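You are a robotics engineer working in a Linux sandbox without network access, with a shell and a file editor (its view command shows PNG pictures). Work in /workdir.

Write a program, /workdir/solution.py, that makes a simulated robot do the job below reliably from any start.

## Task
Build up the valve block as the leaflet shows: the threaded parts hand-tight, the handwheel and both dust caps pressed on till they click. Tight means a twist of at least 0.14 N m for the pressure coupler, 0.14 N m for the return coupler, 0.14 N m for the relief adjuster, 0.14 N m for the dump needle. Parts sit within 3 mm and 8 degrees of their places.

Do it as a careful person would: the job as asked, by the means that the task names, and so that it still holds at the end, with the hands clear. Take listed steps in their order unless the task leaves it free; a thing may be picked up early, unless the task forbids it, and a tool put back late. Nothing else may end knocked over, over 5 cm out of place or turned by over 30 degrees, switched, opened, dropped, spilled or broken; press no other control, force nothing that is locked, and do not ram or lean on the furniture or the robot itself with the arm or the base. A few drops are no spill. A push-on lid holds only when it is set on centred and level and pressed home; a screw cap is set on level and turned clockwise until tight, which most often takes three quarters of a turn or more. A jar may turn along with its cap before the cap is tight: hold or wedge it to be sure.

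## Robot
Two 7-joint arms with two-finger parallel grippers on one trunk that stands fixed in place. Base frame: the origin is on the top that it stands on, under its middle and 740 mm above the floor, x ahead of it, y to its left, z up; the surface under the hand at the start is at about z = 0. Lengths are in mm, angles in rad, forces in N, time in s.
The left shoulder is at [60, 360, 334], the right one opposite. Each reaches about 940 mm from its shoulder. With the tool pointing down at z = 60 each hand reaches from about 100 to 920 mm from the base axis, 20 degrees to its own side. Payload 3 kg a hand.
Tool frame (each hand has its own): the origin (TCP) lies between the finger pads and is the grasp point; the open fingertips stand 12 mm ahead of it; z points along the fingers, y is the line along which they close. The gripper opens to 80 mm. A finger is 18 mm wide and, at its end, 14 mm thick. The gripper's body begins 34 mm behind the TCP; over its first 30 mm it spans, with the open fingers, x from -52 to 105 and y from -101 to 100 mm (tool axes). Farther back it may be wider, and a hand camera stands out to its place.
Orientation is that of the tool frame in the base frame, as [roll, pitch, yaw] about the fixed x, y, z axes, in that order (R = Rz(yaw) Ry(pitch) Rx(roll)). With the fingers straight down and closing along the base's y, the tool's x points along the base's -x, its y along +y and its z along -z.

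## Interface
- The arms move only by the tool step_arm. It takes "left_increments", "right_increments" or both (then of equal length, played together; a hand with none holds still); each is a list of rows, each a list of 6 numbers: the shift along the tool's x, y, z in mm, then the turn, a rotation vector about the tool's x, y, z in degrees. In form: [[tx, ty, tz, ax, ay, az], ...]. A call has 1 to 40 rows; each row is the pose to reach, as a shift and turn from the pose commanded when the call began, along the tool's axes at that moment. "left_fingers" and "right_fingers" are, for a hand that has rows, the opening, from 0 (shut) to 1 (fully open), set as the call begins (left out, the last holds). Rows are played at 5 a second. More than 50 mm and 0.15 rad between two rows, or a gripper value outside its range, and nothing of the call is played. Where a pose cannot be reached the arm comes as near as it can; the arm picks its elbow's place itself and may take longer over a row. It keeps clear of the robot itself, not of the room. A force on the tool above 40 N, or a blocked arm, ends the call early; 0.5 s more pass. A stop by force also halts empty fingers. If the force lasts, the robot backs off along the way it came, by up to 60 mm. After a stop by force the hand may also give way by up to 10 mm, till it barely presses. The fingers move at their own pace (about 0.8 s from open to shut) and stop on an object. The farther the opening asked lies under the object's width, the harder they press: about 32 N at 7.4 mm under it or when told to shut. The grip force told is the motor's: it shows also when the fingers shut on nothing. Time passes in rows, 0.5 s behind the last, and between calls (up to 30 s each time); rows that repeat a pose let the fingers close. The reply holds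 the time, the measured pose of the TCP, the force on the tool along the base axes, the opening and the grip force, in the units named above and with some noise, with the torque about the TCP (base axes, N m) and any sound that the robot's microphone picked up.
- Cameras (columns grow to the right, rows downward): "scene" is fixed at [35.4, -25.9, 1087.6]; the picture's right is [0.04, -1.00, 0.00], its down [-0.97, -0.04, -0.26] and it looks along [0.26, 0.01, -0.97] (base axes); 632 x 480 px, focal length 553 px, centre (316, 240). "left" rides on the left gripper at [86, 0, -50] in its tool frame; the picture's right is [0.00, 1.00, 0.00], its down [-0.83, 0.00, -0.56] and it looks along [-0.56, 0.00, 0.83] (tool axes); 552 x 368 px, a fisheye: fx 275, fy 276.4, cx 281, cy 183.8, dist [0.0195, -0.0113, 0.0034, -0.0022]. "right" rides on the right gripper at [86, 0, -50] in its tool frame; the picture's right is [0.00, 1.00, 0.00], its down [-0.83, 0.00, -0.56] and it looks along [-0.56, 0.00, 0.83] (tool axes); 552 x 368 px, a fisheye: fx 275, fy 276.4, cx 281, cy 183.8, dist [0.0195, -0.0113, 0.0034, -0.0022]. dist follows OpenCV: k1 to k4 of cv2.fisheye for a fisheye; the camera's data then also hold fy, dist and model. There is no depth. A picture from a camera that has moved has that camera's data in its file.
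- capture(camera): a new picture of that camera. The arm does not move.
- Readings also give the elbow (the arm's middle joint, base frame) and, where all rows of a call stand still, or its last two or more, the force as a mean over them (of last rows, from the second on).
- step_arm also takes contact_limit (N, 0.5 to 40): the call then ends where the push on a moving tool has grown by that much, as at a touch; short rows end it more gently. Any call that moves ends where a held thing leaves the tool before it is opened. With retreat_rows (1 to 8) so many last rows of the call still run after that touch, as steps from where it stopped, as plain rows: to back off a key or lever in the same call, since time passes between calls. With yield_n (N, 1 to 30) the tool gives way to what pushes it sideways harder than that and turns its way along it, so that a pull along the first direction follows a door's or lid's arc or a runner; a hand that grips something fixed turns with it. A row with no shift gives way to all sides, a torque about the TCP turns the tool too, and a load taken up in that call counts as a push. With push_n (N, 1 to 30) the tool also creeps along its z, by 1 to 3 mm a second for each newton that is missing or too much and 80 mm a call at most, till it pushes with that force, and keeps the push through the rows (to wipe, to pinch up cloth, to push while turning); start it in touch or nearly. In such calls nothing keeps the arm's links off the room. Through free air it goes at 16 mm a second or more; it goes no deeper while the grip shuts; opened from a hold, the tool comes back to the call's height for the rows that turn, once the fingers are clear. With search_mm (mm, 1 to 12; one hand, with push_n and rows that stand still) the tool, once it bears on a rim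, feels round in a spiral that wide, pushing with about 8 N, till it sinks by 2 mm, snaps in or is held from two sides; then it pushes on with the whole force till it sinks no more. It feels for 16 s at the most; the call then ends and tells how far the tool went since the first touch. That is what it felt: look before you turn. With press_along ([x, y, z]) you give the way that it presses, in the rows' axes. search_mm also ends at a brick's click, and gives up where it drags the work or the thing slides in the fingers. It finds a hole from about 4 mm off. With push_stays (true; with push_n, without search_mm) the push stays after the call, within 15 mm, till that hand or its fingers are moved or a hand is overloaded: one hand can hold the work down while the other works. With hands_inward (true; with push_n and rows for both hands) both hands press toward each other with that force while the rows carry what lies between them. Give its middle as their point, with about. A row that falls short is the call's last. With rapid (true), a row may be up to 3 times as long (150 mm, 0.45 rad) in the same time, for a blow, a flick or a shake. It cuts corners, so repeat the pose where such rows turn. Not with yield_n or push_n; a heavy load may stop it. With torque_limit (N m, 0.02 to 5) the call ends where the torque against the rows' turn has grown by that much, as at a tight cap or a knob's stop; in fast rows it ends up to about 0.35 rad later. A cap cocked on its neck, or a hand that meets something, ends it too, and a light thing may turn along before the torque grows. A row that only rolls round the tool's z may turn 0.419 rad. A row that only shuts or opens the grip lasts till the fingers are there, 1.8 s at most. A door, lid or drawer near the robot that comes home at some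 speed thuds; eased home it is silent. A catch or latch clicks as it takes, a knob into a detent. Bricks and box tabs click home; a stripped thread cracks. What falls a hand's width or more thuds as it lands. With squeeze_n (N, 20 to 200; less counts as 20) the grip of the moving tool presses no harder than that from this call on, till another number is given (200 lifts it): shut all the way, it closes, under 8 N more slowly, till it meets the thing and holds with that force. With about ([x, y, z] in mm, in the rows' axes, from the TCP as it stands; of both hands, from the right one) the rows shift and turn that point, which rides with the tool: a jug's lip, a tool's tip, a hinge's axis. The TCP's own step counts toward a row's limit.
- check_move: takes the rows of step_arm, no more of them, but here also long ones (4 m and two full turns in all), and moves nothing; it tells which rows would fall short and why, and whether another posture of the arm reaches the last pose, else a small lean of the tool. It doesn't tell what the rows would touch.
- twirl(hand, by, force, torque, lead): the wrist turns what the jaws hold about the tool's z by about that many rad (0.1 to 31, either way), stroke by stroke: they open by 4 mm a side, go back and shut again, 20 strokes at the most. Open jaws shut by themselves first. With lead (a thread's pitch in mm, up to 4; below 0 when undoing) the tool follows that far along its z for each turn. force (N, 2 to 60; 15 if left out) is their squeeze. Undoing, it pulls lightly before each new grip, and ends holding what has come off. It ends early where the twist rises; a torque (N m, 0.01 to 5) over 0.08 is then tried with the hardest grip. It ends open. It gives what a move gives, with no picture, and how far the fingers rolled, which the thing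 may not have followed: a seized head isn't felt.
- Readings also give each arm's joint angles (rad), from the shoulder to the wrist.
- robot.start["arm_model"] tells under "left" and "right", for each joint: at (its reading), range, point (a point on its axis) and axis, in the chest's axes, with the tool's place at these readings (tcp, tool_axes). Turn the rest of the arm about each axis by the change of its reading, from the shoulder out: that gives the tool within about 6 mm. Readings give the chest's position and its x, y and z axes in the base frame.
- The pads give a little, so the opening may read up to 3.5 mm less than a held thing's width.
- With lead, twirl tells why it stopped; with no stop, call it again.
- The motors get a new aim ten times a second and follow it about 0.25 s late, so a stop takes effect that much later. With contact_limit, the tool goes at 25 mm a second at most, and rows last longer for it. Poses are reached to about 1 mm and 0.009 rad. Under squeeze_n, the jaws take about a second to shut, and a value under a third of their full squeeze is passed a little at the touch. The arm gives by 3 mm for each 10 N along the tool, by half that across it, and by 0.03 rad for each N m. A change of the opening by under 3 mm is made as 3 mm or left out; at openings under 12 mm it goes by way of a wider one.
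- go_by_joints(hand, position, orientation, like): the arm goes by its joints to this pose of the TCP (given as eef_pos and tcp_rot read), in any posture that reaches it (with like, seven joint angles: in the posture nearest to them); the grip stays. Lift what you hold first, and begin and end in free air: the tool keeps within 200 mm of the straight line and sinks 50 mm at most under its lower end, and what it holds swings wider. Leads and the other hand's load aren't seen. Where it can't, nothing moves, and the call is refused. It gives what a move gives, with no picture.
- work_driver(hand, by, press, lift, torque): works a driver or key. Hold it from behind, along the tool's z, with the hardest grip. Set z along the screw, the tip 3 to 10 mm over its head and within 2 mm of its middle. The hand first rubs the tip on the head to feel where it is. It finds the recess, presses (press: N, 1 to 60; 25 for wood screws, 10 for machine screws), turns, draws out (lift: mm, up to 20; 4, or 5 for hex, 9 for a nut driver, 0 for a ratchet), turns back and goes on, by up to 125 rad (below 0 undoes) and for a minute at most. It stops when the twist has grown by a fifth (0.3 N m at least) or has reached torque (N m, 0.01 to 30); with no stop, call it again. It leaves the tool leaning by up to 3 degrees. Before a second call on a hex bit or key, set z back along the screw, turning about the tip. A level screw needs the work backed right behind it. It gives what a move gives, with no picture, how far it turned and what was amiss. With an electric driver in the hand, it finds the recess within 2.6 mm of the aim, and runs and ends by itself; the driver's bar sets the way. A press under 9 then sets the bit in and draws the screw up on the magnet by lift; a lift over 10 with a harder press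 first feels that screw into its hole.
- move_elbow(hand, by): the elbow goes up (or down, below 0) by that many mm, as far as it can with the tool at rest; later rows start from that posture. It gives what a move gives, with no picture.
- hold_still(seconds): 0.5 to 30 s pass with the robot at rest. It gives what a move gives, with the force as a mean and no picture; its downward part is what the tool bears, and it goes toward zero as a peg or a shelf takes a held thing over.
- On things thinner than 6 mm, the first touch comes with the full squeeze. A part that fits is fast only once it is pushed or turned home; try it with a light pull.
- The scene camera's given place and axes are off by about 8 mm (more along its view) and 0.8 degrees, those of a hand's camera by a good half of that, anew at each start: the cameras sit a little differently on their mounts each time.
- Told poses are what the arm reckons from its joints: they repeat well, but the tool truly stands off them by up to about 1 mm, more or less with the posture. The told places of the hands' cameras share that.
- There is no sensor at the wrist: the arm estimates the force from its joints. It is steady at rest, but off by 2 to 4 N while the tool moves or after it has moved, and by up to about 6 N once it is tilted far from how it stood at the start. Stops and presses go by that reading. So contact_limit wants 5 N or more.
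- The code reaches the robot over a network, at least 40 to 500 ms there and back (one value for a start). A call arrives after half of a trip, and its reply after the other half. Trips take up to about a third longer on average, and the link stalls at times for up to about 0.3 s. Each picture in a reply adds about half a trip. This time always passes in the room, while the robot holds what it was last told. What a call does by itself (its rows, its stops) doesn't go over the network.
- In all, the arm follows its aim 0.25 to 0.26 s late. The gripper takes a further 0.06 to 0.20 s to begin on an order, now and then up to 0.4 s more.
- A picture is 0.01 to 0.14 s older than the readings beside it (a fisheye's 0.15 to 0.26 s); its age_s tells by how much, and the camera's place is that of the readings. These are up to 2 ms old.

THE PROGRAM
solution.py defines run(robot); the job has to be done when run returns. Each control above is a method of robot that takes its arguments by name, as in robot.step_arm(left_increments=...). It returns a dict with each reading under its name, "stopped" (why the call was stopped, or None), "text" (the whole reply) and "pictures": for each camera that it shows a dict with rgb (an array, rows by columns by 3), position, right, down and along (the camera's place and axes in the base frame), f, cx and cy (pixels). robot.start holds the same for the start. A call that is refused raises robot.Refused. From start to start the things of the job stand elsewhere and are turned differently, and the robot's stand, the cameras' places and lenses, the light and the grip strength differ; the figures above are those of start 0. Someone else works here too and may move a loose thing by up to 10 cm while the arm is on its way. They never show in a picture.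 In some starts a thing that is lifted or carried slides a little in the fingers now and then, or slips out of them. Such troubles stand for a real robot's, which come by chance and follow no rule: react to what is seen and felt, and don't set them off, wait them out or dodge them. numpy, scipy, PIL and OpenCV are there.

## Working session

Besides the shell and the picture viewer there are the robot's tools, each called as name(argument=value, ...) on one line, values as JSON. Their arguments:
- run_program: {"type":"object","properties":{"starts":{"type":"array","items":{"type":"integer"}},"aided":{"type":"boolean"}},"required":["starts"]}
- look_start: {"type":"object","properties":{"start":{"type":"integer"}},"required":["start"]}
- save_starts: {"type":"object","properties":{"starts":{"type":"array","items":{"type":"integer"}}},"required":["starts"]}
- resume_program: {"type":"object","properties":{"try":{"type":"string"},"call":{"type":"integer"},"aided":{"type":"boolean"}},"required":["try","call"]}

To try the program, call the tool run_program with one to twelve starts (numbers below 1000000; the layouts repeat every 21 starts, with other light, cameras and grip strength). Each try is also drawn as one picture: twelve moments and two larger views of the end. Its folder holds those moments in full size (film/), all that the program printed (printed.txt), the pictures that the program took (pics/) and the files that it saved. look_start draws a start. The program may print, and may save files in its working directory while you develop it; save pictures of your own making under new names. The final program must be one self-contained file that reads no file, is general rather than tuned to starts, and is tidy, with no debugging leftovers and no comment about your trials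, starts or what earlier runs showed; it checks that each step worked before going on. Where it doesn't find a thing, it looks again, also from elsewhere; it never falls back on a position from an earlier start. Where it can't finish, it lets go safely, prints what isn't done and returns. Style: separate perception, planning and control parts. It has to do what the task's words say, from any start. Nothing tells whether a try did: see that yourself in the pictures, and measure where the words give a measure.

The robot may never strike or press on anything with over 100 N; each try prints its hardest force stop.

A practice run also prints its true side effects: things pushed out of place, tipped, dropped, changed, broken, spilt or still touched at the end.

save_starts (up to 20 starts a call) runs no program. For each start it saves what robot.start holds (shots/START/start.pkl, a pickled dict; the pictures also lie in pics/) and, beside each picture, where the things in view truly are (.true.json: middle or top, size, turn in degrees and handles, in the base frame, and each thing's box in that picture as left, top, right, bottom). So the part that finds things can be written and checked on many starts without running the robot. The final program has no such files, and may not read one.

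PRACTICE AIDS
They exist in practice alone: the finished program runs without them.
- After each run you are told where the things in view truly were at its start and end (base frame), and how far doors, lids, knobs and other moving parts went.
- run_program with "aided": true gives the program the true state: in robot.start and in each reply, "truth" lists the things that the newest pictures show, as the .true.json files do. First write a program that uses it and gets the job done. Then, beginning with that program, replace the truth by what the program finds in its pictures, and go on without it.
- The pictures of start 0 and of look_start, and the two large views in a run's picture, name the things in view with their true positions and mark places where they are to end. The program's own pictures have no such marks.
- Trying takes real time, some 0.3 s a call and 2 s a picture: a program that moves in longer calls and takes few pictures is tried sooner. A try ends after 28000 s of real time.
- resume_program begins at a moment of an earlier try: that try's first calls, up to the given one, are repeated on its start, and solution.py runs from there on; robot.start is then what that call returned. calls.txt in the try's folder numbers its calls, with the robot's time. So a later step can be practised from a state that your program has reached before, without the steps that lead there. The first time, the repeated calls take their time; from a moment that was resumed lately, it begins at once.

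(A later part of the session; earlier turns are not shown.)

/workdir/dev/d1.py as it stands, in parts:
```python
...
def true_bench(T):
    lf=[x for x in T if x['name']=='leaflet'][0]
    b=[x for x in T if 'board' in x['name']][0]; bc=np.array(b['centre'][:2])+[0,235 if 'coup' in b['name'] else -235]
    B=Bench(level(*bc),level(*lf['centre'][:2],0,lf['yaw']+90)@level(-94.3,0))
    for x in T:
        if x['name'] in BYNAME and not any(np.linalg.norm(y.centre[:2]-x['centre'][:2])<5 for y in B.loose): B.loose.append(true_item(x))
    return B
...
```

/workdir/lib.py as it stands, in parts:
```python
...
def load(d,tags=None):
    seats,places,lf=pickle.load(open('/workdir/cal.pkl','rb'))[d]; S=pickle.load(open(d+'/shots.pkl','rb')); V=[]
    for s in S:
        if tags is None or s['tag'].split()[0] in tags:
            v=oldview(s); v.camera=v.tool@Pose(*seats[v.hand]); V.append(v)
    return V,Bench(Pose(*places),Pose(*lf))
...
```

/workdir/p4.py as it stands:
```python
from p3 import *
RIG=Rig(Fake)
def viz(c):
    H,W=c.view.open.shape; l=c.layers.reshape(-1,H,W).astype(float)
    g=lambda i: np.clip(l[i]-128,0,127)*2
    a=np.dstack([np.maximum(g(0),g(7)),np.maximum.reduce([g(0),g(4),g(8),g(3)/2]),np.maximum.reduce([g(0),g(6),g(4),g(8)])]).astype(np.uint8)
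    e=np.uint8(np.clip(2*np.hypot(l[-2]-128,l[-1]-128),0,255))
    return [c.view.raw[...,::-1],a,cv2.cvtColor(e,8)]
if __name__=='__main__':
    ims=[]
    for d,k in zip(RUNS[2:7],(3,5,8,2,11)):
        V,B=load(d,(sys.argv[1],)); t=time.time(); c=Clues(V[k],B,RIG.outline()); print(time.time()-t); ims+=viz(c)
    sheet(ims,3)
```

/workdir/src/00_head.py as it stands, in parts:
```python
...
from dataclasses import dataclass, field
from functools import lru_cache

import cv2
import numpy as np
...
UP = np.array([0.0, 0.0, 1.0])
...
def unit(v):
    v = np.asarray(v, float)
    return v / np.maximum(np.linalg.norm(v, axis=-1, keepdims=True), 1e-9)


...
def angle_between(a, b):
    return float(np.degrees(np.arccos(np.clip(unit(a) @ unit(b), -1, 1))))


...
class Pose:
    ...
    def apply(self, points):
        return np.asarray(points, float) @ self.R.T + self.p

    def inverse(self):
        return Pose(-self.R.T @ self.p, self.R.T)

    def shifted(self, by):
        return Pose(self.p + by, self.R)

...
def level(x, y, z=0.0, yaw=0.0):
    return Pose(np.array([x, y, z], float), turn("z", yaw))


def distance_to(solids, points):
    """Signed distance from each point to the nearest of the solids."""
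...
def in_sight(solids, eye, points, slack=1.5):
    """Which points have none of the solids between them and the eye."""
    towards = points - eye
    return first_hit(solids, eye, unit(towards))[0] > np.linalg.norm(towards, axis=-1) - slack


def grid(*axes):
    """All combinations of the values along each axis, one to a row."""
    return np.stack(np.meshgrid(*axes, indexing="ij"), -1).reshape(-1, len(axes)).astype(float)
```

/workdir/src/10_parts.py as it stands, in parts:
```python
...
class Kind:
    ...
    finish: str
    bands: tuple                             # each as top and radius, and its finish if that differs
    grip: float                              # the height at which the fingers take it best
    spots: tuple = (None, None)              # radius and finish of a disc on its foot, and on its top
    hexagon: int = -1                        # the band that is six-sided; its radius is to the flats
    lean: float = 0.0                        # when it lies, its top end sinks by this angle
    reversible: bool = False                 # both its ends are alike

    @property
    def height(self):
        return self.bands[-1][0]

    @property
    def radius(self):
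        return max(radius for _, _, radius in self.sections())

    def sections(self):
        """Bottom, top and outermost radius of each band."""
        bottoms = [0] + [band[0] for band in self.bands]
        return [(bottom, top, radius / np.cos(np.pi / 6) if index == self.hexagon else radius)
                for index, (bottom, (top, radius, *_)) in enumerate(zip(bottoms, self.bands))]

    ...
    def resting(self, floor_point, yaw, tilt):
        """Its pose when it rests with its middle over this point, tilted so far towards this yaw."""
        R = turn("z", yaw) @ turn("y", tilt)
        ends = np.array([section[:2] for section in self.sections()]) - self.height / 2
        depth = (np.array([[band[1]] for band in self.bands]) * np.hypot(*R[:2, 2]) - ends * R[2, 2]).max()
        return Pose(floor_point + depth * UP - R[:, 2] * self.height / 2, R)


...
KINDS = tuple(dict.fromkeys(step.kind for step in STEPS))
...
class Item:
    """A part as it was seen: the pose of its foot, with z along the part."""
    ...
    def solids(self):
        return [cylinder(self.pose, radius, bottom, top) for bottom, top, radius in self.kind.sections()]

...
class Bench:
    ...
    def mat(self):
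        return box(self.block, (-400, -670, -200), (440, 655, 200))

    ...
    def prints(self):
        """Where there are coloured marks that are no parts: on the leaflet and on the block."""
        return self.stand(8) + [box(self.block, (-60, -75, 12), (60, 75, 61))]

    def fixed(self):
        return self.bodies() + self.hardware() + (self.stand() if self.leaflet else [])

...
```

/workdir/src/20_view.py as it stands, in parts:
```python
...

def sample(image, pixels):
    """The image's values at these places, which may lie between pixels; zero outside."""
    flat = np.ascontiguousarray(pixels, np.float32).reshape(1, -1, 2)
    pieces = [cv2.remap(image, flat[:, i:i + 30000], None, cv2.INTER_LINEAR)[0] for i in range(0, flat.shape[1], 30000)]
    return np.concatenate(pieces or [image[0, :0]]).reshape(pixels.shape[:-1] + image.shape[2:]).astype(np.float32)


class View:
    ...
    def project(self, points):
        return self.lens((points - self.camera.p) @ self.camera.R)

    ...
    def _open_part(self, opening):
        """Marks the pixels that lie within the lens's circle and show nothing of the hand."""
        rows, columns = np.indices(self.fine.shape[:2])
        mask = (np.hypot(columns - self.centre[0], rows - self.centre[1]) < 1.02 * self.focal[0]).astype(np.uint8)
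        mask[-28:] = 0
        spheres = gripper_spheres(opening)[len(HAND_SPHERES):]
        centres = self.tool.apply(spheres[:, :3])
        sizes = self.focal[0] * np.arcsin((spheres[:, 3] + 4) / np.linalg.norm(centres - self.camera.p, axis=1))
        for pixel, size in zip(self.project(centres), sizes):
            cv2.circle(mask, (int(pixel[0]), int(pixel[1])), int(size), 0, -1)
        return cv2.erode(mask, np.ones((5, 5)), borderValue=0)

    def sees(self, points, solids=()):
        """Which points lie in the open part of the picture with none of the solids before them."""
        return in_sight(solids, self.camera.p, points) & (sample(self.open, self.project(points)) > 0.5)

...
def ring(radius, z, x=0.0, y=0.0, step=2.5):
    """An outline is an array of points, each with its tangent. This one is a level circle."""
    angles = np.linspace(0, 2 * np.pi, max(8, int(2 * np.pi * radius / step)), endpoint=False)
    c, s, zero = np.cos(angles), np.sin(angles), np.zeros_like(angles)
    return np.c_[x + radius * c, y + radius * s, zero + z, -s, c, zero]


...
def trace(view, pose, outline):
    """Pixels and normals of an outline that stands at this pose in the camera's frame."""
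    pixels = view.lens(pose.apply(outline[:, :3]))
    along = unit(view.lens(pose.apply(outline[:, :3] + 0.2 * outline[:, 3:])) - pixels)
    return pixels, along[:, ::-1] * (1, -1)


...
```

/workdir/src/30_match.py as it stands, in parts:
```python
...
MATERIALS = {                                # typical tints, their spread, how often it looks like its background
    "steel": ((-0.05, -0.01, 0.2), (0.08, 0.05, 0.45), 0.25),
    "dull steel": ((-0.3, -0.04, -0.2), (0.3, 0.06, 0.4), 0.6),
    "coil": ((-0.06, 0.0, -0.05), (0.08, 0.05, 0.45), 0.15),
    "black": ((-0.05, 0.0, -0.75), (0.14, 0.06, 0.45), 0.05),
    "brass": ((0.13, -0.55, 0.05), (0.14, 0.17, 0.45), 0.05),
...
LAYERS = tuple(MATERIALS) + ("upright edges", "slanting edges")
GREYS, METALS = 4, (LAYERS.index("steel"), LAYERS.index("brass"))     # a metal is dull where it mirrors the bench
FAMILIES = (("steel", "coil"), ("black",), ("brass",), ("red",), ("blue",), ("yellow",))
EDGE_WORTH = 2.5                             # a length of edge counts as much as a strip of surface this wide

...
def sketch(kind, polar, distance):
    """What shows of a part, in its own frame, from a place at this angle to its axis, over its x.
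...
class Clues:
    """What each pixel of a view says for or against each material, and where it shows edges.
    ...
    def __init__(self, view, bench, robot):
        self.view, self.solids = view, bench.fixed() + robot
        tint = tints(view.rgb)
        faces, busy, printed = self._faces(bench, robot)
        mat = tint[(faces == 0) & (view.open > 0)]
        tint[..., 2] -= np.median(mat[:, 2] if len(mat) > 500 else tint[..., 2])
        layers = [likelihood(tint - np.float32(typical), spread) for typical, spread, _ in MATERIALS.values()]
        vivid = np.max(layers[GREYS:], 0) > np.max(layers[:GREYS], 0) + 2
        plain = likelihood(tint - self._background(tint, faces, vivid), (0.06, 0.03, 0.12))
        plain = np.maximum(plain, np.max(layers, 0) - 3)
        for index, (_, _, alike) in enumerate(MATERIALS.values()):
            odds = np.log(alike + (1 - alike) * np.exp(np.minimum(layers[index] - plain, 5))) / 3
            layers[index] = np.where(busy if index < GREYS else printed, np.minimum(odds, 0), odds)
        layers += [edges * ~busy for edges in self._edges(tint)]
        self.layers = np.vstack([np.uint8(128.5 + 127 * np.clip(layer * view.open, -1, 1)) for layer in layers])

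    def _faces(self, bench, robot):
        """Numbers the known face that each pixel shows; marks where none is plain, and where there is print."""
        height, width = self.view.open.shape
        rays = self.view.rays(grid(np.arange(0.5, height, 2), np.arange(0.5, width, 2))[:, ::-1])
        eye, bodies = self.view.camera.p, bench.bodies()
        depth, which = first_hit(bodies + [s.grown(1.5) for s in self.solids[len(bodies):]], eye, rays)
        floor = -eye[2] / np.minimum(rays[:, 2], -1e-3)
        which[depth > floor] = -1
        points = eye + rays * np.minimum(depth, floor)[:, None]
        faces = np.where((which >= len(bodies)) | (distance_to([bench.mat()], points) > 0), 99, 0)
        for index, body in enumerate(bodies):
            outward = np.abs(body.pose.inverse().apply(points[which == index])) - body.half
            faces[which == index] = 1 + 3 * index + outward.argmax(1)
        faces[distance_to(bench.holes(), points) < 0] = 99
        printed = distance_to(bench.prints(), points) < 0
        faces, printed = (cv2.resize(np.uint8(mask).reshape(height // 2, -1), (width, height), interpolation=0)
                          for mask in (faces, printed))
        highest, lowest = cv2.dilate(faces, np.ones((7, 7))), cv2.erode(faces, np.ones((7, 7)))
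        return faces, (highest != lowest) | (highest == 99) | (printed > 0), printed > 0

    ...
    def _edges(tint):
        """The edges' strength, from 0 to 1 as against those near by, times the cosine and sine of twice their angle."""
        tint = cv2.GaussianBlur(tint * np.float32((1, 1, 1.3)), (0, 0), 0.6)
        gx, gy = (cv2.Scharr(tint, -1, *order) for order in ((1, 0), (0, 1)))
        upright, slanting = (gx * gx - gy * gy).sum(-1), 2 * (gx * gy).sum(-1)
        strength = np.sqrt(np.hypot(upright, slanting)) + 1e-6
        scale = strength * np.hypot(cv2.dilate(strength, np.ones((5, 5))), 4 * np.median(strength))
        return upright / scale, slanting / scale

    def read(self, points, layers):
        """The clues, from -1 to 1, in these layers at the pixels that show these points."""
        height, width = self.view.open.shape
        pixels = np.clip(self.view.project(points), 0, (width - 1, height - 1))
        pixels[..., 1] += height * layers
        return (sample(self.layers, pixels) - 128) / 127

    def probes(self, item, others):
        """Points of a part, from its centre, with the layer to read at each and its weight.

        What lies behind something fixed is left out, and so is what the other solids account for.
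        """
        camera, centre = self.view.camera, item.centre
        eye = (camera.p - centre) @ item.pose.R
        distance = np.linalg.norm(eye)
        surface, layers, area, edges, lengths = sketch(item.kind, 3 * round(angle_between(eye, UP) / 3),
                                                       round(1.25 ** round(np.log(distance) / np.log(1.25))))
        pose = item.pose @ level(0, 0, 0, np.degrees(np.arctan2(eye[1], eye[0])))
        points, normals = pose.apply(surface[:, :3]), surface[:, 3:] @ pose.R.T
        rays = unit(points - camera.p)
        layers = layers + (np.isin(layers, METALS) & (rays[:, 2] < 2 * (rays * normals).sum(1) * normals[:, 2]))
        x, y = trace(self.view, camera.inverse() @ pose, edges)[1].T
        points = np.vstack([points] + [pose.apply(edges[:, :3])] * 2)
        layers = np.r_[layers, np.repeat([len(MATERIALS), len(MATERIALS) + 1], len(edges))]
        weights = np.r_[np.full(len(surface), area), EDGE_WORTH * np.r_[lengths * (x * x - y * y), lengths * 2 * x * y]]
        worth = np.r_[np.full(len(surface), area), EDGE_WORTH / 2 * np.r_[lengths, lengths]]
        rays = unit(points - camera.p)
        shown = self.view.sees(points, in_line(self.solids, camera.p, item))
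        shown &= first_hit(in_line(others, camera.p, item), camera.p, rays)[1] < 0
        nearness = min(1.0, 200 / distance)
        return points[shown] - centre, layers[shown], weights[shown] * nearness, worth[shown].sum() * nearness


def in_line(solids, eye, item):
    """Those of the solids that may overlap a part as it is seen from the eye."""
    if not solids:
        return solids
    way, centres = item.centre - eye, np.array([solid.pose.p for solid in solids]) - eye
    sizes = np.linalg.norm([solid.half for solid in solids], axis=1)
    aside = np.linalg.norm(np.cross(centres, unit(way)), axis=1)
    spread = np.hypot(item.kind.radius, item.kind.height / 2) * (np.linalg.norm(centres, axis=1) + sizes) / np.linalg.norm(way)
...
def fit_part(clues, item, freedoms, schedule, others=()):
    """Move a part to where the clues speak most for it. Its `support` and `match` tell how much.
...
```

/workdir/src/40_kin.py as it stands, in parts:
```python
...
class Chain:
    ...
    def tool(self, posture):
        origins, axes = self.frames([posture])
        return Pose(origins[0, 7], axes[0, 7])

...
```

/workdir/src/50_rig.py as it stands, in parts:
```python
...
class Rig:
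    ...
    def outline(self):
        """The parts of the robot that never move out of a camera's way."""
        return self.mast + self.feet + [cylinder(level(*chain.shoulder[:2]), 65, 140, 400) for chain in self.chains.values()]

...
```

View /workdir/v/a.png

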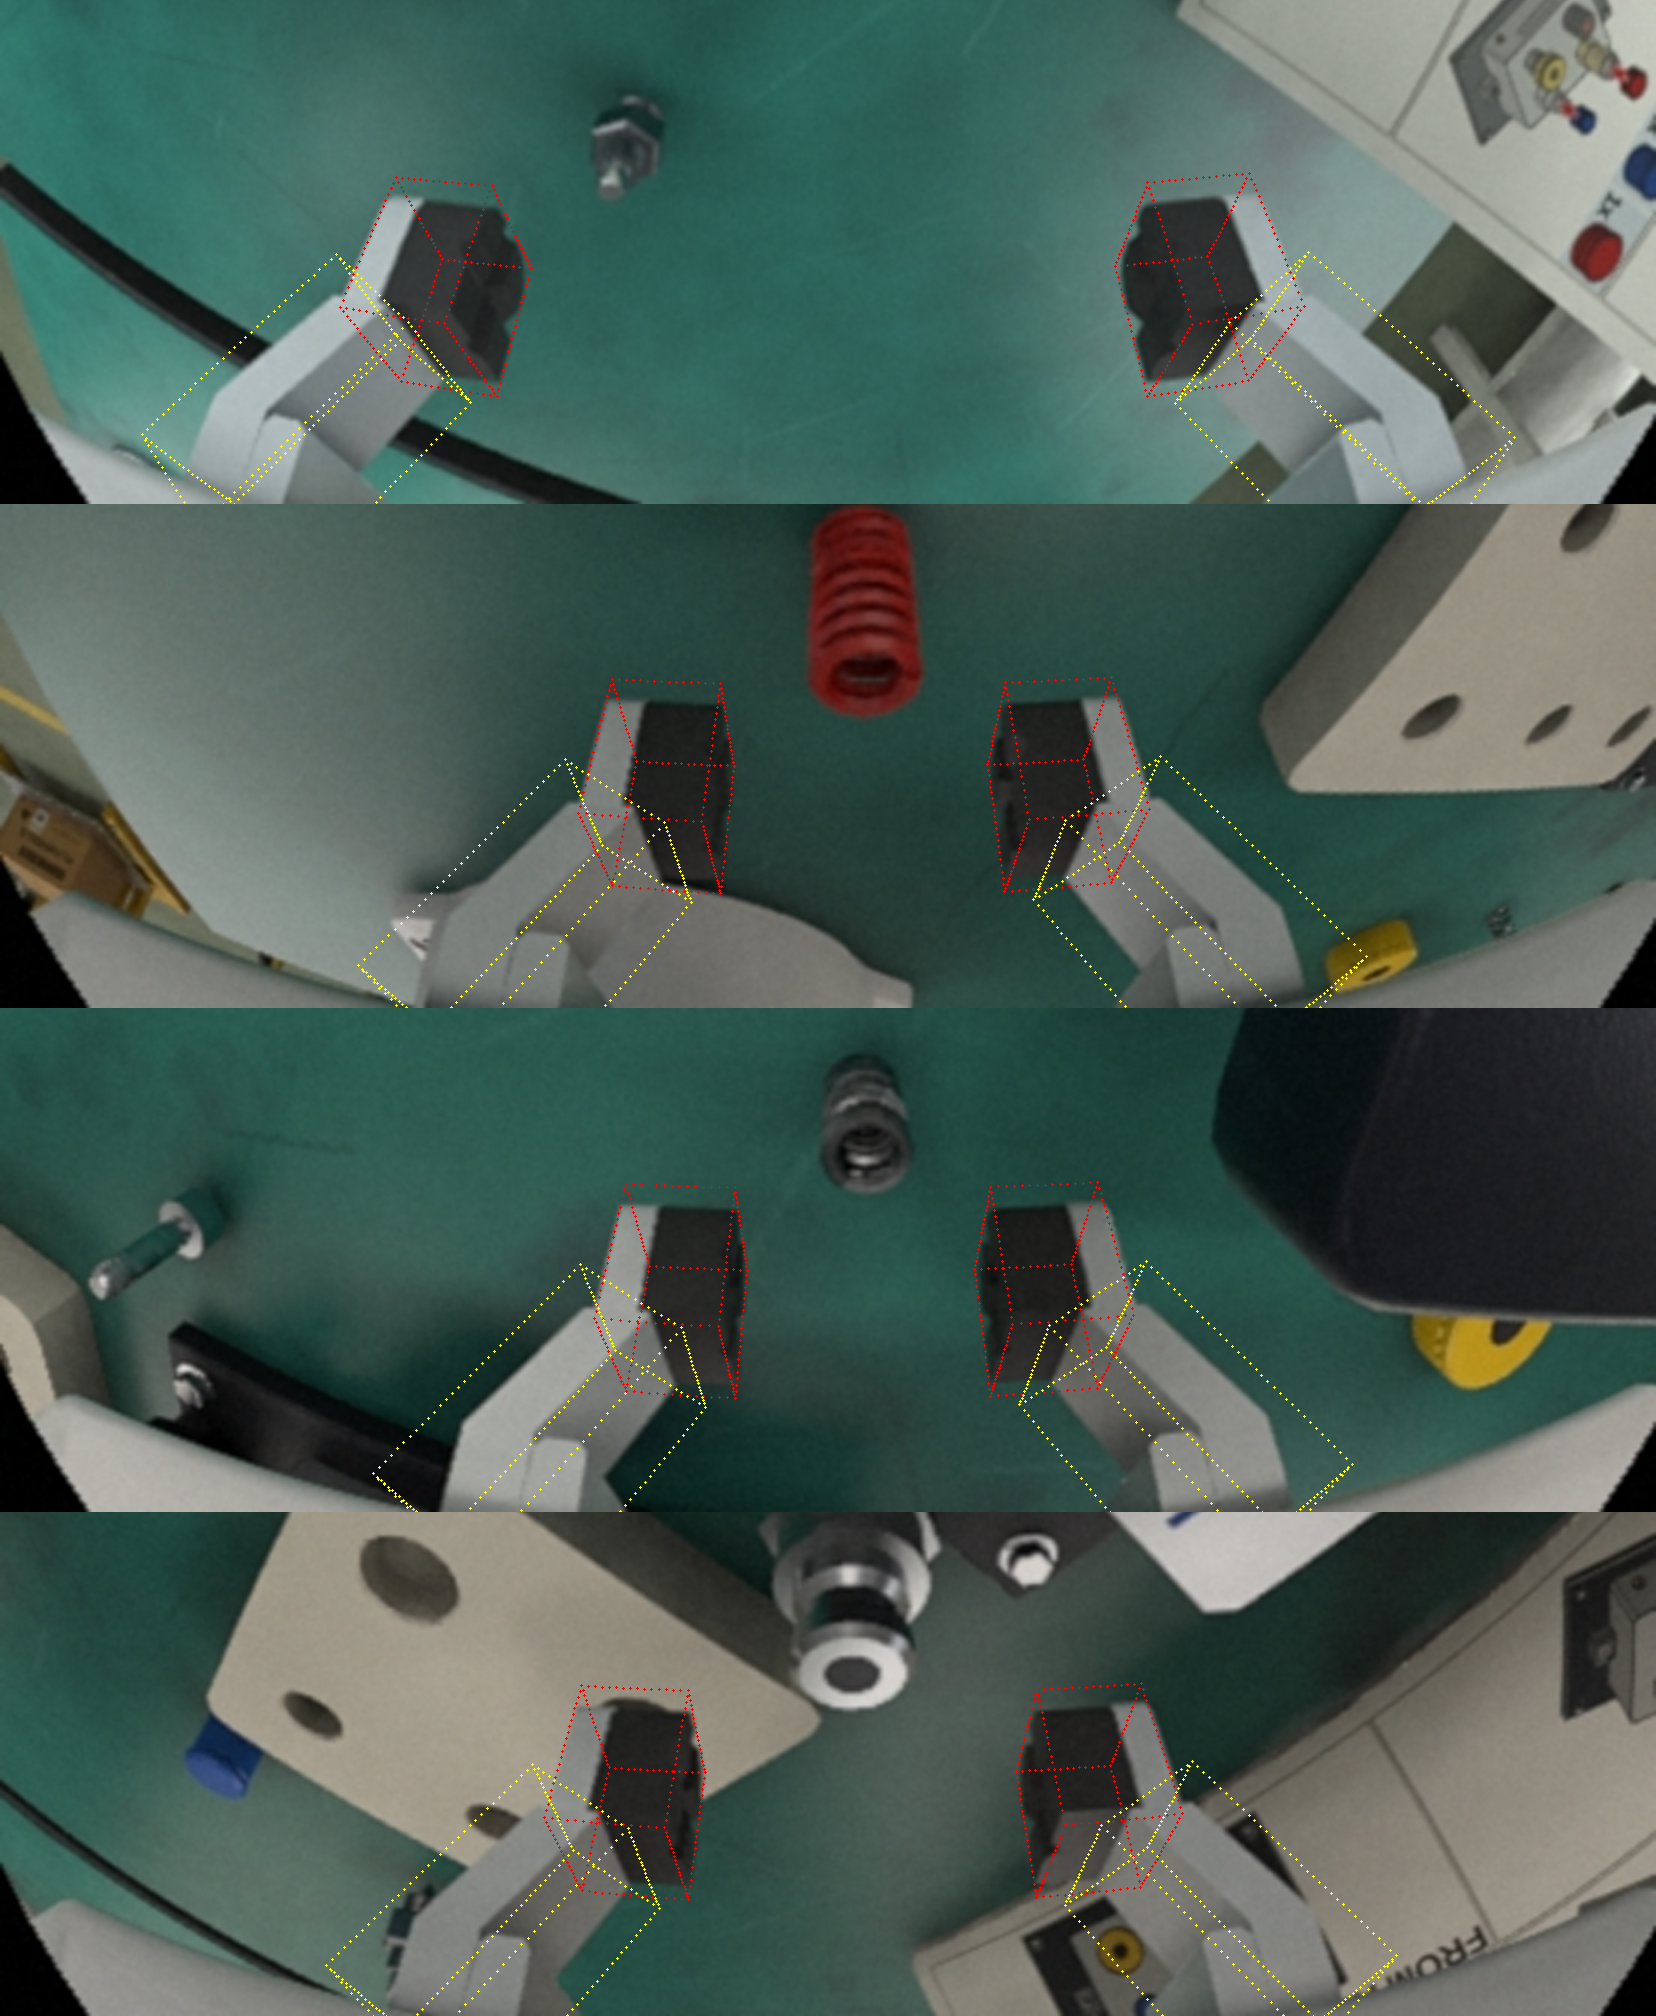

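```bash
cd /workdir; python - <<'EOF'
s=open('/workdir/src/20_view.py').read()
a=s.index('        mask[-28:] = 0'); b=s.index('        return cv2.erode(mask')
s=s[:a]+'''        mask[-30:] = 0
        for side, corners in product((1, -1), FINGER_CORNERS):
            pixels = self.project(self.tool.apply((corners + (0, opening / 2, 0)) * (1, side, 1)))
            cv2.fillConvexPoly(mask, cv2.convexHull(np.int32(pixels + 0.5)), 0)
'''+s[b:]
s=s.replace('''def sample(image''','''FINGER_CORNERS = (grid((-9, 9), (0, 14), (-8, 11)),
                  np.r_[grid((-10, 10), (3, 16), (-5,)), grid((-11, 11), (12, 31), (-25, -40))])


def sample(image''')
open('/workdir/src/20_view.py','w').write(s)
s=open('/workdir/src/00_head.py').read()
s=s.replace('from functools import lru_cache\n','from functools import lru_cache\nfrom itertools import product\n')
open('/workdir/src/00_head.py','w').write(s)
s=open('/workdir/src/10_parts.py').read()
s=s.replace('(-400, -670, -200), (440','(-370, -670, -200), (440')
open('/workdir/src/10_parts.py','w').write(s)
s=open('/workdir/src/30_match.py').read()
s=s.replace('''        faces = np.where((which >= len(bodies)) | (distance_to([bench.mat()], points) > 0), 99, 0)
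''','''        beyond = distance_to([bench.mat()], points) > 0
        faces = np.where((which >= len(bodies)) | beyond, 99, 0)
''').replace("printed = distance_to(bench.prints(), points) < 0","printed = beyond | (distance_to(bench.prints(), points) < 0)")
s=s.replace('''        scale = strength * np.hypot(cv2.dilate(strength, np.ones((5, 5))), 4 * np.median(strength))
''','''        rival = np.maximum(cv2.dilate(strength, np.ones((5, 5))), cv2.dilate(strength, np.ones((11, 11))) / 2)
        scale = strength * np.hypot(rival, 4 * np.median(strength))
''')
s+='''

SLIDE = ((1, 0, 0, 0, 0, 0), (0, 1, 0, 0, 0, 0))
SPIN = ((0, 0, 0, 0, 0, 3),)


def sightings(clues, bench, points):
    """Among these points of a level grid, those where the views agree that something of some finish stands."""
    floor, found = bench.floor(points.reshape(-1, 3)).reshape(points.shape[:2]), []
    for finishes in FAMILIES:
        agreement = 0
        for height in (8, 18, 30):
            places = points + (floor[..., None] + height) * UP
            total, count = np.zeros(floor.shape), np.zeros(floor.shape)
            for clue in clues:
                near = np.linalg.norm(places - clue.view.camera.p, axis=-1) < 480
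                near[near] = clue.view.sees(places[near], clue.solids[:4])
                total[near] += np.sqrt(np.maximum(clue.read(places[near], LAYERS.index(finishes[0])), 0))
                count += near
            agreement = np.maximum(agreement, ndimage.gaussian_filter(total / (count + 1), 1.0))
        peaks = (agreement == ndimage.maximum_filter(agreement, 7)) & (agreement > 0.12)
        found += [(strength, point, finishes) for strength, point in zip(agreement[peaks], points[peaks])]
    return sorted(found, key=lambda sighting: -sighting[0])


def identify(clues, bench, point, kinds, others):
    """The best fit of each of these kinds to what is seen near a point, however it stands or lies there."""
    clues = sorted((clue for clue in clues if clue.view.sees(point[None] + 30 * UP, clue.solids)[0]),
                   key=lambda clue: np.linalg.norm(clue.view.camera.p - point))[:4]
    floors = np.unique(bench.floor(point + grid((-15, 0, 15), (-15, 0, 15), (0,))).round())
    fits = []
    for kind in kinds:
        ways = [(0, 0), (0, 180)][:2 - kind.reversible]
        ways += [(yaw, 90 + kind.lean) for yaw in range(0, 180 if kind.reversible else 360, 24)]
        rough = [fit_part(clues, Item(kind, kind.resting(point * (1, 1, 0) + floor * UP, *way)), SLIDE, ((4, 4),), others)
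                 for way in ways for floor in floors]
        rough = [fit_part(clues, item, SLIDE + SPIN * (35 < item.tilt < 145), ((2, 2), (0.8, 1), (0.4, 1)), others)
                 for item in sorted(rough, key=lambda item: -item.support)[:3] + rough[:len(floors)]]
        fits.append(max(rough, key=lambda item: item.support))
    return sorted(fits, key=lambda item: -item.support)
'''
open('/workdir/src/30_match.py','w').write(s)
EOF
cat > p6.py <<'EOF'
from p4 import *
def truth_of(d):
    st=int(d.split('start')[1]); return true_bench(L[st%21]).loose
if __name__=='__main__':
  for d in RUNS:
    V,B=load(d,('survey','calib')); T=truth_of(d); t=time.time()
    C=[Clues(v,B,RIG.outline()) for v in V]; t1=time.time()-t
    xs,ys=np.arange(-290,330,3.),np.arange(-600,600,3.)
    P=B.block.apply(grid(xs,ys,(0,))).reshape(len(xs),len(ys),3)
    S=sightings(C,B,P); t2=time.time()-t
    got={}; false=[]
    for s,p,f in S:
        ds=[np.linalg.norm((i.centre-p)[:2]) for i in T]; j=int(np.argmin(ds))
        if ds[j]<35:
            if T[j].kind.finish in f and j not in got: got[j]=(round(s,2),round(ds[j]))
        else: false.append((f[0],round(s,2),(p-B.block.p)[:2].round()))
    print(d[5:],len(V),len(S),'t %.1f %.1f'%(t1,t2),'missing',[T[j].kind.name for j in range(len(T)) if j not in got],'weak/far',[(T[j].kind.name,g) for j,g in got.items() if g[0]<0.3 or g[1]>14],'false',len(false),false[:4])
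EOF
OMP_NUM_THREADS=1 python p6.py 2>&1 | sed 's/np.float64//g;s/array//g'
```

```text
014_start1 33 159 t 5.2 13.1 missing [] weak/far [('dump handwheel', ((0.88), 15)), ('check poppet', ((0.16), 4))] false 103 [('black', (0.3), ([-233., -483.])), ('black', (0.3), ([-236., -468.])), ('steel', (0.28), ([-251., -465.])), ('yellow', (0.28), ([118., 294.]))]
014_start10 33 133 t 5.2 18.3 missing [] weak/far [] false 84 [('steel', (0.33), ([-206.,  384.])), ('steel', (0.33), ([-245.,  414.])), ('steel', (0.32), ([-227.,  399.])), ('steel', (0.28), ([-155., -369.]))]
015_start21 33 104 t 6.3 16.0 missing [] weak/far [] false 59 [('brass', (0.34), ([  22., -402.])), ('red', (0.24), ([-32., -63.])), ('brass', (0.23), ([  58., -276.])), ('steel', (0.23), ([-197., -555.]))]
015_start25 31 107 t 5.2 13.7 missing [] weak/far [('relief adjuster', ((0.49), 15))] false 57 [('steel', (0.32), ([-263., -528.])), ('steel', (0.31), ([-290., -534.])), ('black', (0.28), ([ -41., -141.])), ('blue', (0.23), ([ -17., -306.]))]
015_start29 31 104 t 5.5 15.2 missing [] weak/far [('check poppet', ((0.28), 3))] false 57 [('black', (0.33), ([-116., -537.])), ('black', (0.32), ([-119., -516.])), ('steel', (0.31), ([316., 534.])), ('yellow', (0.29), ([ -5., 450.]))]
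015_start30 32 111 t 7.5 17.3 missing [] weak/far [] false 55 [('steel', (0.38), ([-179.,    6.])), ('brass', (0.34), ([-182.,    6.])), ('steel', (0.33), ([-200.,    9.])), ('brass', (0.33), ([-161.,    3.]))]
015_start32 31 118 t 5.1 13.3 missing [] weak/far [('check poppet', ((0.29), 3))] false 64 [('brass', (0.3), ([307.,  84.])), ('steel', (0.29), ([-176., -180.])), ('brass', (0.25), ([-137., -114.])), ('brass', (0.25), ([-152., -120.]))]
015_start33 32 163 t 5.3 13.7 missing [] weak/far [('pressure coupler', ((0.92), 16))] false 111 [('steel', (0.34), ([ -32., -408.])), ('black', (0.34), ([ -80., -387.])), ('steel', (0.29), ([ -35., -300.])), ('steel', (0.26), ([ 151., -249.]))]
015_start34 32 124 t 7.1 16.4 missing [] weak/far [] false 64 [('steel', (0.35), ([-290.,  378.])), ('steel', (0.34), ([-290.,  363.])), ('steel', (0.34), ([-290.,  399.])), ('steel', (0.34), ([-146., -408.]))]
015_start35 27 109 t 5.1 13.0 missing [] weak/far [] false 50 [('steel', (0.26), ([ -77., -360.])), ('steel', (0.23), ([-230., -441.])), ('black', (0.22), ([-113., -153.])), ('red', (0.21), ([ -89., -120.]))]
015_start36 30 128 t 4.4 12.9 missing [] weak/far [] false 79 [('black', (0.47), ([ 274., -429.])), ('black', (0.38), ([ 253., -450.])), ('steel', (0.37), ([ 253., -459.])), ('steel', (0.34), ([ 271., -426.]))]
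015_start38 34 103 t 5.3 17.1 missing [] weak/far [] false 53 [('steel', (0.25), ([-242., -114.])), ('steel', (0.24), ([ 328., -561.])), ('steel', (0.23), ([ -95., -354.])), ('black', (0.21), ([-95., 522.]))]
015_start40 33 103 t 7.4 17.7 missing [] weak/far [] false 54 [('steel', (0.36), ([-218.,   15.])), ('steel', (0.36), ([ 106., -453.])), ('black', (0.24), ([ 112., -465.])), ('steel', (0.23), ([-290.,  -24.]))]
015_start41 33 156 t 5.7 14.8 missing [] weak/far [] false 103 [('steel', (0.35), ([253., 441.])), ('steel', (0.32), ([274., 474.])), ('steel', (0.31), ([ -95., -417.])), ('steel', (0.31), ([316., 504.]))]
```

```bash
cd /workdir; python - <<'EOF'
s=open('/workdir/src/30_match.py').read()
a=s.index('    def read(self'); 
s=s[:a]+'''    def read(self, points, layers):
        """The clues, from -1 to 1, in these layers at the pixels that show these points."""
        height, width = self.unclaimed.shape
        pixels = np.clip(self.view.project(points), 0, (width - 1, height - 1))
        return (sample(self.layers, pixels + np.multiply.outer(layers, (0, height))) - 128) / 127

    def shows(self, points, size=0.0):
        """Which of these points, that lie within so far of the first, could give a clue."""
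        solids = in_line(self.solids, self.view.camera.p, points[0], size) if size else self.solids[:4]
        shown = sample(self.unclaimed, self.view.project(points)) > 0.5
        shown[shown] = in_sight(solids, self.view.camera.p, points[shown])
        return shown

    def claim(self, item):
        """Takes the pixels of a part out of the search for others."""
        for bottom, top, radius in item.kind.sections():
            rims = item.pose.apply(np.r_[ring(radius + 1.5, bottom - 1), ring(radius + 1.5, top + 1)][:, :3])
            if self.view.sees(rims, in_line(self.solids, self.view.camera.p, item.centre, item.kind.size)).any():
                cv2.fillConvexPoly(self.unclaimed, cv2.convexHull(np.int32(self.view.project(rims) + 0.5)), 0)
        self.layers.reshape(len(LAYERS), *self.unclaimed.shape)[:, self.unclaimed == 0] = 128

    def probes(self, item):
        """The points of a part that could give a clue, from its centre, with the layer to read and the weight of each."""
        camera, centre = self.view.camera, item.centre
        eye = (camera.p - centre) @ item.pose.R
        distance = np.linalg.norm(eye)
        surface, layers, area, edges, lengths = sketch(item.kind, 3 * round(angle_between(eye, UP) / 3),
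                                                       round(1.25 ** round(np.log(distance) / np.log(1.25))))
        pose = item.pose @ level(0, 0, 0, np.degrees(np.arctan2(eye[1], eye[0])))
        points, normals = pose.apply(surface[:, :3]), surface[:, 3:] @ pose.R.T
        rays = unit(points - camera.p)
        layers = layers + (np.isin(layers, METALS) & (rays[:, 2] < 2 * (rays * normals).sum(1) * normals[:, 2]))
        x, y = trace(self.view, camera.inverse() @ pose, edges)[1].T
        points = np.vstack([points] + [pose.apply(edges[:, :3])] * 2)
        layers = np.r_[layers, np.repeat([len(MATERIALS), len(MATERIALS) + 1], len(edges))]
        weights = np.r_[np.full(len(surface), area), EDGE_WORTH * np.r_[lengths * (x * x - y * y), lengths * 2 * x * y]]
        worth = np.r_[np.full(len(surface), area), EDGE_WORTH / 2 * np.r_[lengths, lengths]]
        shown, nearness = self.shows(np.r_[[centre], points], item.kind.size)[1:], min(1.0, 200 / distance)
        return points[shown] - centre, layers[shown], weights[shown] * nearness, worth[shown].sum() * nearness


def in_line(solids, eye, point, size):
    """Those of the solids that may hide something within so far of a point from the eye."""
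    centres = np.array([solid.pose.p for solid in solids]) - eye
    aside = np.linalg.norm(np.cross(centres, unit(point - eye)), axis=1)
    near = aside < size + np.linalg.norm([solid.half for solid in solids], axis=1)
    return [solid for solid, is_near in zip(solids, near) if is_near]


def fit_part(clues, item, freedoms, schedule):
    """Move a part to where the clues speak most for it.

    A freedom is a shift and a turn about its centre; the schedule holds the sizes of the steps along
    them, and how many are tried to each side.
    """
    for size, count in schedule:
        steps = size * grid(*[range(-count, count + 1)] * len(freedoms)) @ np.array(freedoms, float)
        turns = Rotation.from_rotvec(steps[:, 3:], degrees=True).as_matrix()
        support, most, centre = np.zeros(len(steps)), 100.0, item.centre
        for clue in clues:
            points, layers, weights, worth = clue.probes(item)
            support += clue.read(centre + steps[:, None, :3] + points @ turns.transpose(0, 2, 1), layers) @ weights
            most += worth
        best = np.argmax(support - 1e-3 * np.abs(steps).sum(1))
        pose = Pose(centre + steps[best, :3], turns[best]) @ item.pose.shifted(-centre)
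        item = Item(item.kind, pose, support[best], support[best] / most)
    return item


SLIDE = ((1, 0, 0, 0, 0, 0), (0, 1, 0, 0, 0, 0))
SPIN = ((0, 0, 0, 0, 0, 3),)


def agreement(clues, bench, points):
    """For each material, and each of these points, how far the views agree that it shows over that point."""
    floor, result = bench.floor(points), 0
    for height in (8, 18, 30):
        places = points * (1, 1, 0) + np.outer(floor + height, UP)
        total, count = np.zeros((len(MATERIALS), len(points))), np.ones(len(points))
        for clue in clues:
            near = np.flatnonzero(np.linalg.norm(places - clue.view.camera.p, axis=1) < 480)
            near = near[clue.shows(places[near])]
            total[:, near] += np.sqrt(np.maximum(clue.read(places[near], np.arange(len(MATERIALS))[:, None]), 0))
            count[near] += 1
        result = np.maximum(result, total / count)
    return result


def identify(clues, bench, point, kinds):
    """The best fit of each of these kinds to what is seen near a point, however it stands or lies there."""
    spots = point + grid((0, -12, 12), (0, -12, 12), (bench.floor(point[None])[0] + 20,))
    clues = sorted(clues, key=lambda clue: np.linalg.norm(clue.view.camera.p - point) / (clue.shows(spots, 20).mean() + 0.01))[:4]
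    floors, fits = np.unique(bench.floor(spots).round()), []
    for kind in kinds:
        ways = [(0, 0), (0, 180)][:2 - kind.reversible]
        ways += [(yaw, 90 + kind.lean) for yaw in range(0, 180 if kind.reversible else 360, 30)]
        rough = [fit_part(clues, Item(kind, kind.resting(point + floor * UP, *way)), SLIDE, ((4, 4),))
                 for way in ways for floor in floors]
        rough = [fit_part(clues, item, SLIDE + SPIN * (35 < item.tilt < 145), ((2, 2), (0.8, 1), (0.4, 1)))
                 for item in sorted(rough[len(floors):], key=lambda item: -item.support)[:3] + rough[:len(floors)]]
        fits.append(max(rough, key=lambda item: item.support))
    return sorted(fits, key=lambda item: -item.support)


def discover(clues, bench, xs, ys, log=None):
    """The parts within this span of the bench that account for clues which nothing has claimed yet."""
    points = grid(xs, ys, (0,))
    heat = ndimage.gaussian_filter(agreement(clues, bench, points).max(0).reshape(len(xs), len(ys)), 0.8)
    peaks = np.flatnonzero((heat == ndimage.maximum_filter(heat, 7)) & (heat > 0.12))
    around, found = grid(*[range(-16, 17, 4)] * 2, (0,)), []
    for point in points[peaks[np.argsort(-heat.flat[peaks])]]:
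        local = agreement(clues, bench, point + around).reshape(-1, 9, 9)
        local = ndimage.gaussian_filter(local, (0, 0.8, 0.8))
        if local[:, 3:6, 3:6].max() > 0.12:
            strengths = dict(zip(MATERIALS, local.max((1, 2))))
            fits = identify(clues, bench, point, [kind for kind in KINDS if strengths[kind.finish] > 0.4 * local.max()] or KINDS)
            if log is not None: log.append((point, local.max(), fits))
            if fits[0].match > 0.2:
                found.append(fits[0])
                for clue in clues:
                    clue.claim(fits[0])
    return found
'''
s=s.replace('self.view, self.solids = view, bench.fixed() + robot','self.view, self.solids, self.unclaimed = view, bench.fixed() + robot, view.open.copy()')
s=s.replace('FAMILIES = (("steel", "coil"), ("black",), ("brass",), ("red",), ("blue",), ("yellow",))\n','')
open('/workdir/src/30_match.py','w').write(s)
s=open('/workdir/src/10_parts.py').read()
s=s.replace('''    def sections(self):''','''    @property
    def size(self):
        """How far it reaches from its centre."""
        return np.hypot(self.radius, self.height / 2)

    def sections(self):''')
open('/workdir/src/10_parts.py','w').write(s)
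EOF
cat > p6.py <<'EOF'
from p4 import *
def truth_of(d):
    st=int(d.split('start')[1]); return true_bench(L[st%21]).loose
def describe(i): return f"{i.kind.name[:12]}/{i.tilt:.0f} s{i.support:.0f} m{i.match:.2f}"
if __name__=='__main__':
  for d in RUNS[int(sys.argv[1])::2]:
    V,B=load(d,('survey','calib')); T=truth_of(d); t=time.time()
    C=[Clues(v,B,RIG.outline()) for v in V]; t1=time.time()-t; log=[]
    F=discover(C,B,B.block.p[0]+np.arange(-290,330,4.),B.block.p[1]+np.arange(-600,600,4.),log); t2=time.time()-t
    print(d[5:],len(V),len(log),'t %.1f %.1f'%(t1,t2)); good=[]; err=[]; rej=[]
    for p,h,fits in log:
        i=fits[0]; ds=[np.linalg.norm((i.centre-x.centre)[:2]) for x in T]; j=int(np.argmin(ds)); x=T[j]
        ok=ds[j]<4 and x.kind is i.kind and abs(x.tilt-i.tilt)<20
        if ok and i.match>0.2:
            good.append(j); err.append((round(i.match,2),round(ds[j],1)))
            if len(fits)>1 and fits[1].support>0.85*i.support: print('   close call',describe(i),describe(fits[1]))
        elif i.match>0.2 or ok: print('   BAD',(p-B.block.p)[:2].round(),round(h,2),[describe(f) for f in fits[:2]],'true',x.kind.name,round(x.tilt),round(ds[j]))
        else: rej.append(round(i.match,2))
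    print('   missing',[T[j].kind.name for j in range(len(T)) if j not in good],'min match',min(err)[0],'max err',max(e[1] for e in err),'rejected',sorted(rej)[-3:],flush=True)
EOF
export OMP_NUM_THREADS=1; (python p6.py 0 > o1.txt 2>&1 &  python p6.py 1 > o2.txt 2>&1; wait); cat o1.txt o2.txt | sed 's/np.float64//g;s/array//g' | cut -c1-200 | head -90
```

```text
Still running in the background as job /tmp/bash_jobs.1000/e25ba13d50cb (pid 4306).
```

```bash
cd /workdir; cat o1.txt o2.txt | sed 's/np.float64//g;s/array//g' | cut -c1-170 | head -70
```

```text
014_start1 33 58 t 8.5 91.4
   BAD [-110. -204.] 0.89 ['return dust /180 s3187 m0.74'] true return dust cap 0 1
   BAD [-214.  -60.] 0.89 ['pressure dus/180 s2747 m0.80', 'relief sprin/90 s1494 m0.67'] true pressure dust cap 0 1
   BAD [ 70. -40.] 0.28 ['check poppet/0 s181 m0.11', 'check spring/0 s16 m0.01'] true check poppet 0 0
   missing ['check spring', 'check poppet', 'pressure dust cap', 'return dust cap'] min match 0.35 max err 1.4 rejected [(0.03), (0.04), (0.08)]
015_start21 33 40 t 5.2 65.7
   BAD [ 114. -168.] 0.9 ['return dust /180 s3276 m0.75'] true return dust cap 0 1
   BAD [-138. -136.] 0.89 ['pressure dus/180 s3200 m0.80', 'relief sprin/90 s1815 m0.69'] true pressure dust cap 0 1
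   missing ['pressure dust cap', 'return dust cap'] min match 0.32 max err 0.9 rejected [(-0.0), (-0.0), (0.01)]
015_start29 31 42 t 5.4 77.0
   BAD [  90. -160.] 0.92 ['return dust /180 s3418 m0.74'] true return dust cap 0 0
   BAD [ 14. 408.] 0.89 ['dump handwhe/180 s3775 m0.78', 'relief poppe/98 s8 m0.00'] true dump handwheel 0 0
   BAD [ 110. -492.] 0.87 ['pressure dus/180 s2642 m0.78', 'relief sprin/90 s1509 m0.68'] true pressure dust cap 0 0
   missing ['pressure dust cap', 'return dust cap', 'dump handwheel'] min match 0.23 max err 0.7 rejected [(0.04), (0.05), (0.05)]
015_start32 31 34 t 6.8 50.1
   BAD [  86. -444.] 0.9 ['return dust /180 s2817 m0.75'] true return dust cap 0 1
   BAD [-230. -112.] 0.79 ['pressure dus/180 s2012 m0.77', 'relief sprin/90 s1136 m0.62'] true pressure dust cap 0 1
   BAD [-26. 108.] 0.48 ['check spring/0 s472 m0.18', 'check poppet/180 s374 m0.16'] true check spring 0 1
   BAD [66. 44.] 0.35 ['check poppet/0 s347 m0.18', 'check spring/0 s111 m0.06'] true check poppet 0 0
   missing ['check spring', 'check poppet', 'pressure dust cap', 'return dust cap'] min match 0.37 max err 1.1 rejected [(0.0), (0.0), (0.06)]
015_start34 32 44 t 6.4 79.1
   BAD [-206.  128.] 0.89 ['dump handwhe/180 s3266 m0.76', 'relief poppe/98 s460 m0.23'] true dump handwheel 0 1
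   BAD [-114. -232.] 0.87 ['return dust /180 s2369 m0.72'] true return dust cap 0 1
   close call return coupl/0 s2053 m0.36 dump needle/180 s1818 m0.42
   BAD [-214. -272.] 0.75 ['pressure dus/180 s1653 m0.75', 'relief sprin/90 s999 m0.65'] true pressure dust cap 0 1
   missing ['pressure dust cap', 'return dust cap', 'dump handwheel'] min match 0.29 max err 0.7 rejected [(0.12), (0.13), (0.18)]
015_start36 30 63 t 6.0 120.9
   BAD [-110. -104.] 0.91 ['pressure dus/180 s2824 m0.80', 'relief sprin/90 s1605 m0.67'] true pressure dust cap 0 3
   missing ['pressure dust cap'] min match 0.34 max err 1.6 rejected [(0.03), (0.04), (0.07)]
015_start40 33 45 t 6.7 78.4
   BAD [-102.  -68.] 0.89 ['pressure dus/180 s2815 m0.80', 'relief sprin/90 s1581 m0.70'] true pressure dust cap 0 1
   BAD [ 134. -236.] 0.88 ['return dust /180 s3368 m0.73'] true return dust cap 0 0
   missing ['pressure dust cap', 'return dust cap'] min match 0.37 max err 1.2 rejected [(0.03), (0.04), (0.09)]
014_start10 33 56 t 9.6 90.7
   BAD [ 134. -156.] 0.9 ['return dust /180 s3122 m0.77'] true return dust cap 0 0
   BAD [-114. -344.] 0.86 ['pressure dus/180 s2834 m0.78', 'relief sprin/90 s1684 m0.69'] true pressure dust cap 0 1
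   missing ['pressure dust cap', 'return dust cap'] min match 0.27 max err 1.0 rejected [(0.0), (-0.0), (-0.0)]
015_start25 31 45 t 4.3 70.6
   BAD [122.  24.] 0.92 ['pressure dus/180 s3833 m0.78', 'relief sprin/90 s2267 m0.71'] true pressure dust cap 0 0
   BAD [ -46. -356.] 0.88 ['return dust /180 s3230 m0.74'] true return dust cap 0 1
   BAD [  22. -108.] 0.6 ['return coupl/0 s1244 m0.18', 'dump needle/180 s1168 m0.22'] true return coupler 0 0
   BAD [ 30. -72.] 0.23 ['return coupl/97 s536 m0.21', 'dump needle/180 s315 m0.10'] true return coupler 0 20
   missing ['return coupler', 'pressure dust cap', 'return dust cap'] min match 0.2 max err 1.0 rejected [(0.04), (0.04), (0.07)]
015_start30 32 40 t 8.8 82.0
   BAD [ -26. -388.] 0.86 ['pressure dus/180 s3165 m0.80', 'relief sprin/90 s1761 m0.68'] true pressure dust cap 0 0
   BAD [ 174. -304.] 0.85 ['return dust /180 s2878 m0.76'] true return dust cap 0 1
   missing ['pressure dust cap', 'return dust cap'] min match 0.32 max err 0.8 rejected [(0.02), (0.03), (0.06)]
015_start33 32 57 t 6.8 110.6
   BAD [  42. -440.] 0.88 ['return dust /180 s2715 m0.74'] true return dust cap 0 0
   BAD [-114. -388.] 0.84 ['pressure dus/180 s2554 m0.75', 'relief sprin/90 s1460 m0.66'] true pressure dust cap 0 0
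   missing ['pressure dust cap', 'return dust cap'] min match 0.39 max err 1.3 rejected [(0.02), (0.02), (0.06)]
015_start35 27 36 t 5.6 63.6
   BAD [  90. -376.] 0.9 ['pressure dus/180 s3396 m0.79', 'relief sprin/90 s1887 m0.67'] true pressure dust cap 0 1
   BAD [-198.  216.] 0.87 ['dump handwhe/180 s3224 m0.73', 'relief poppe/98 s266 m0.13'] true dump handwheel 0 0
   BAD [-154. -416.] 0.85 ['return dust /180 s2499 m0.80'] true return dust cap 0 1
   close call return coupl/0 s1604 m0.28 dump needle/180 s1450 m0.34
   missing ['pressure dust cap', 'dump handwheel', 'return dust cap'] min match 0.28 max err 0.9 rejected [(-0.01), (0.02), (0.06)]
015_start38 34 36 t 6.8 61.9
   BAD [  94. -384.] 0.89 ['pressure dus/180 s3375 m0.79', 'relief sprin/90 s1967 m0.69'] true pressure dust cap 0 1
   BAD [-182.   48.] 0.87 ['dump handwhe/180 s3333 m0.76', 'relief poppe/98 s121 m0.06'] true dump handwheel 0 1
   BAD [-190. -392.] 0.86 ['return dust /180 s2118 m0.75'] true return dust cap 0 0
   close call return coupl/0 s2253 m0.35 dump needle/180 s1974 m0.41
   missing ['pressure dust cap', 'dump handwheel', 'return dust cap'] min match 0.31 max err 0.7 rejected [(0.01), (0.04), (0.06)]
```

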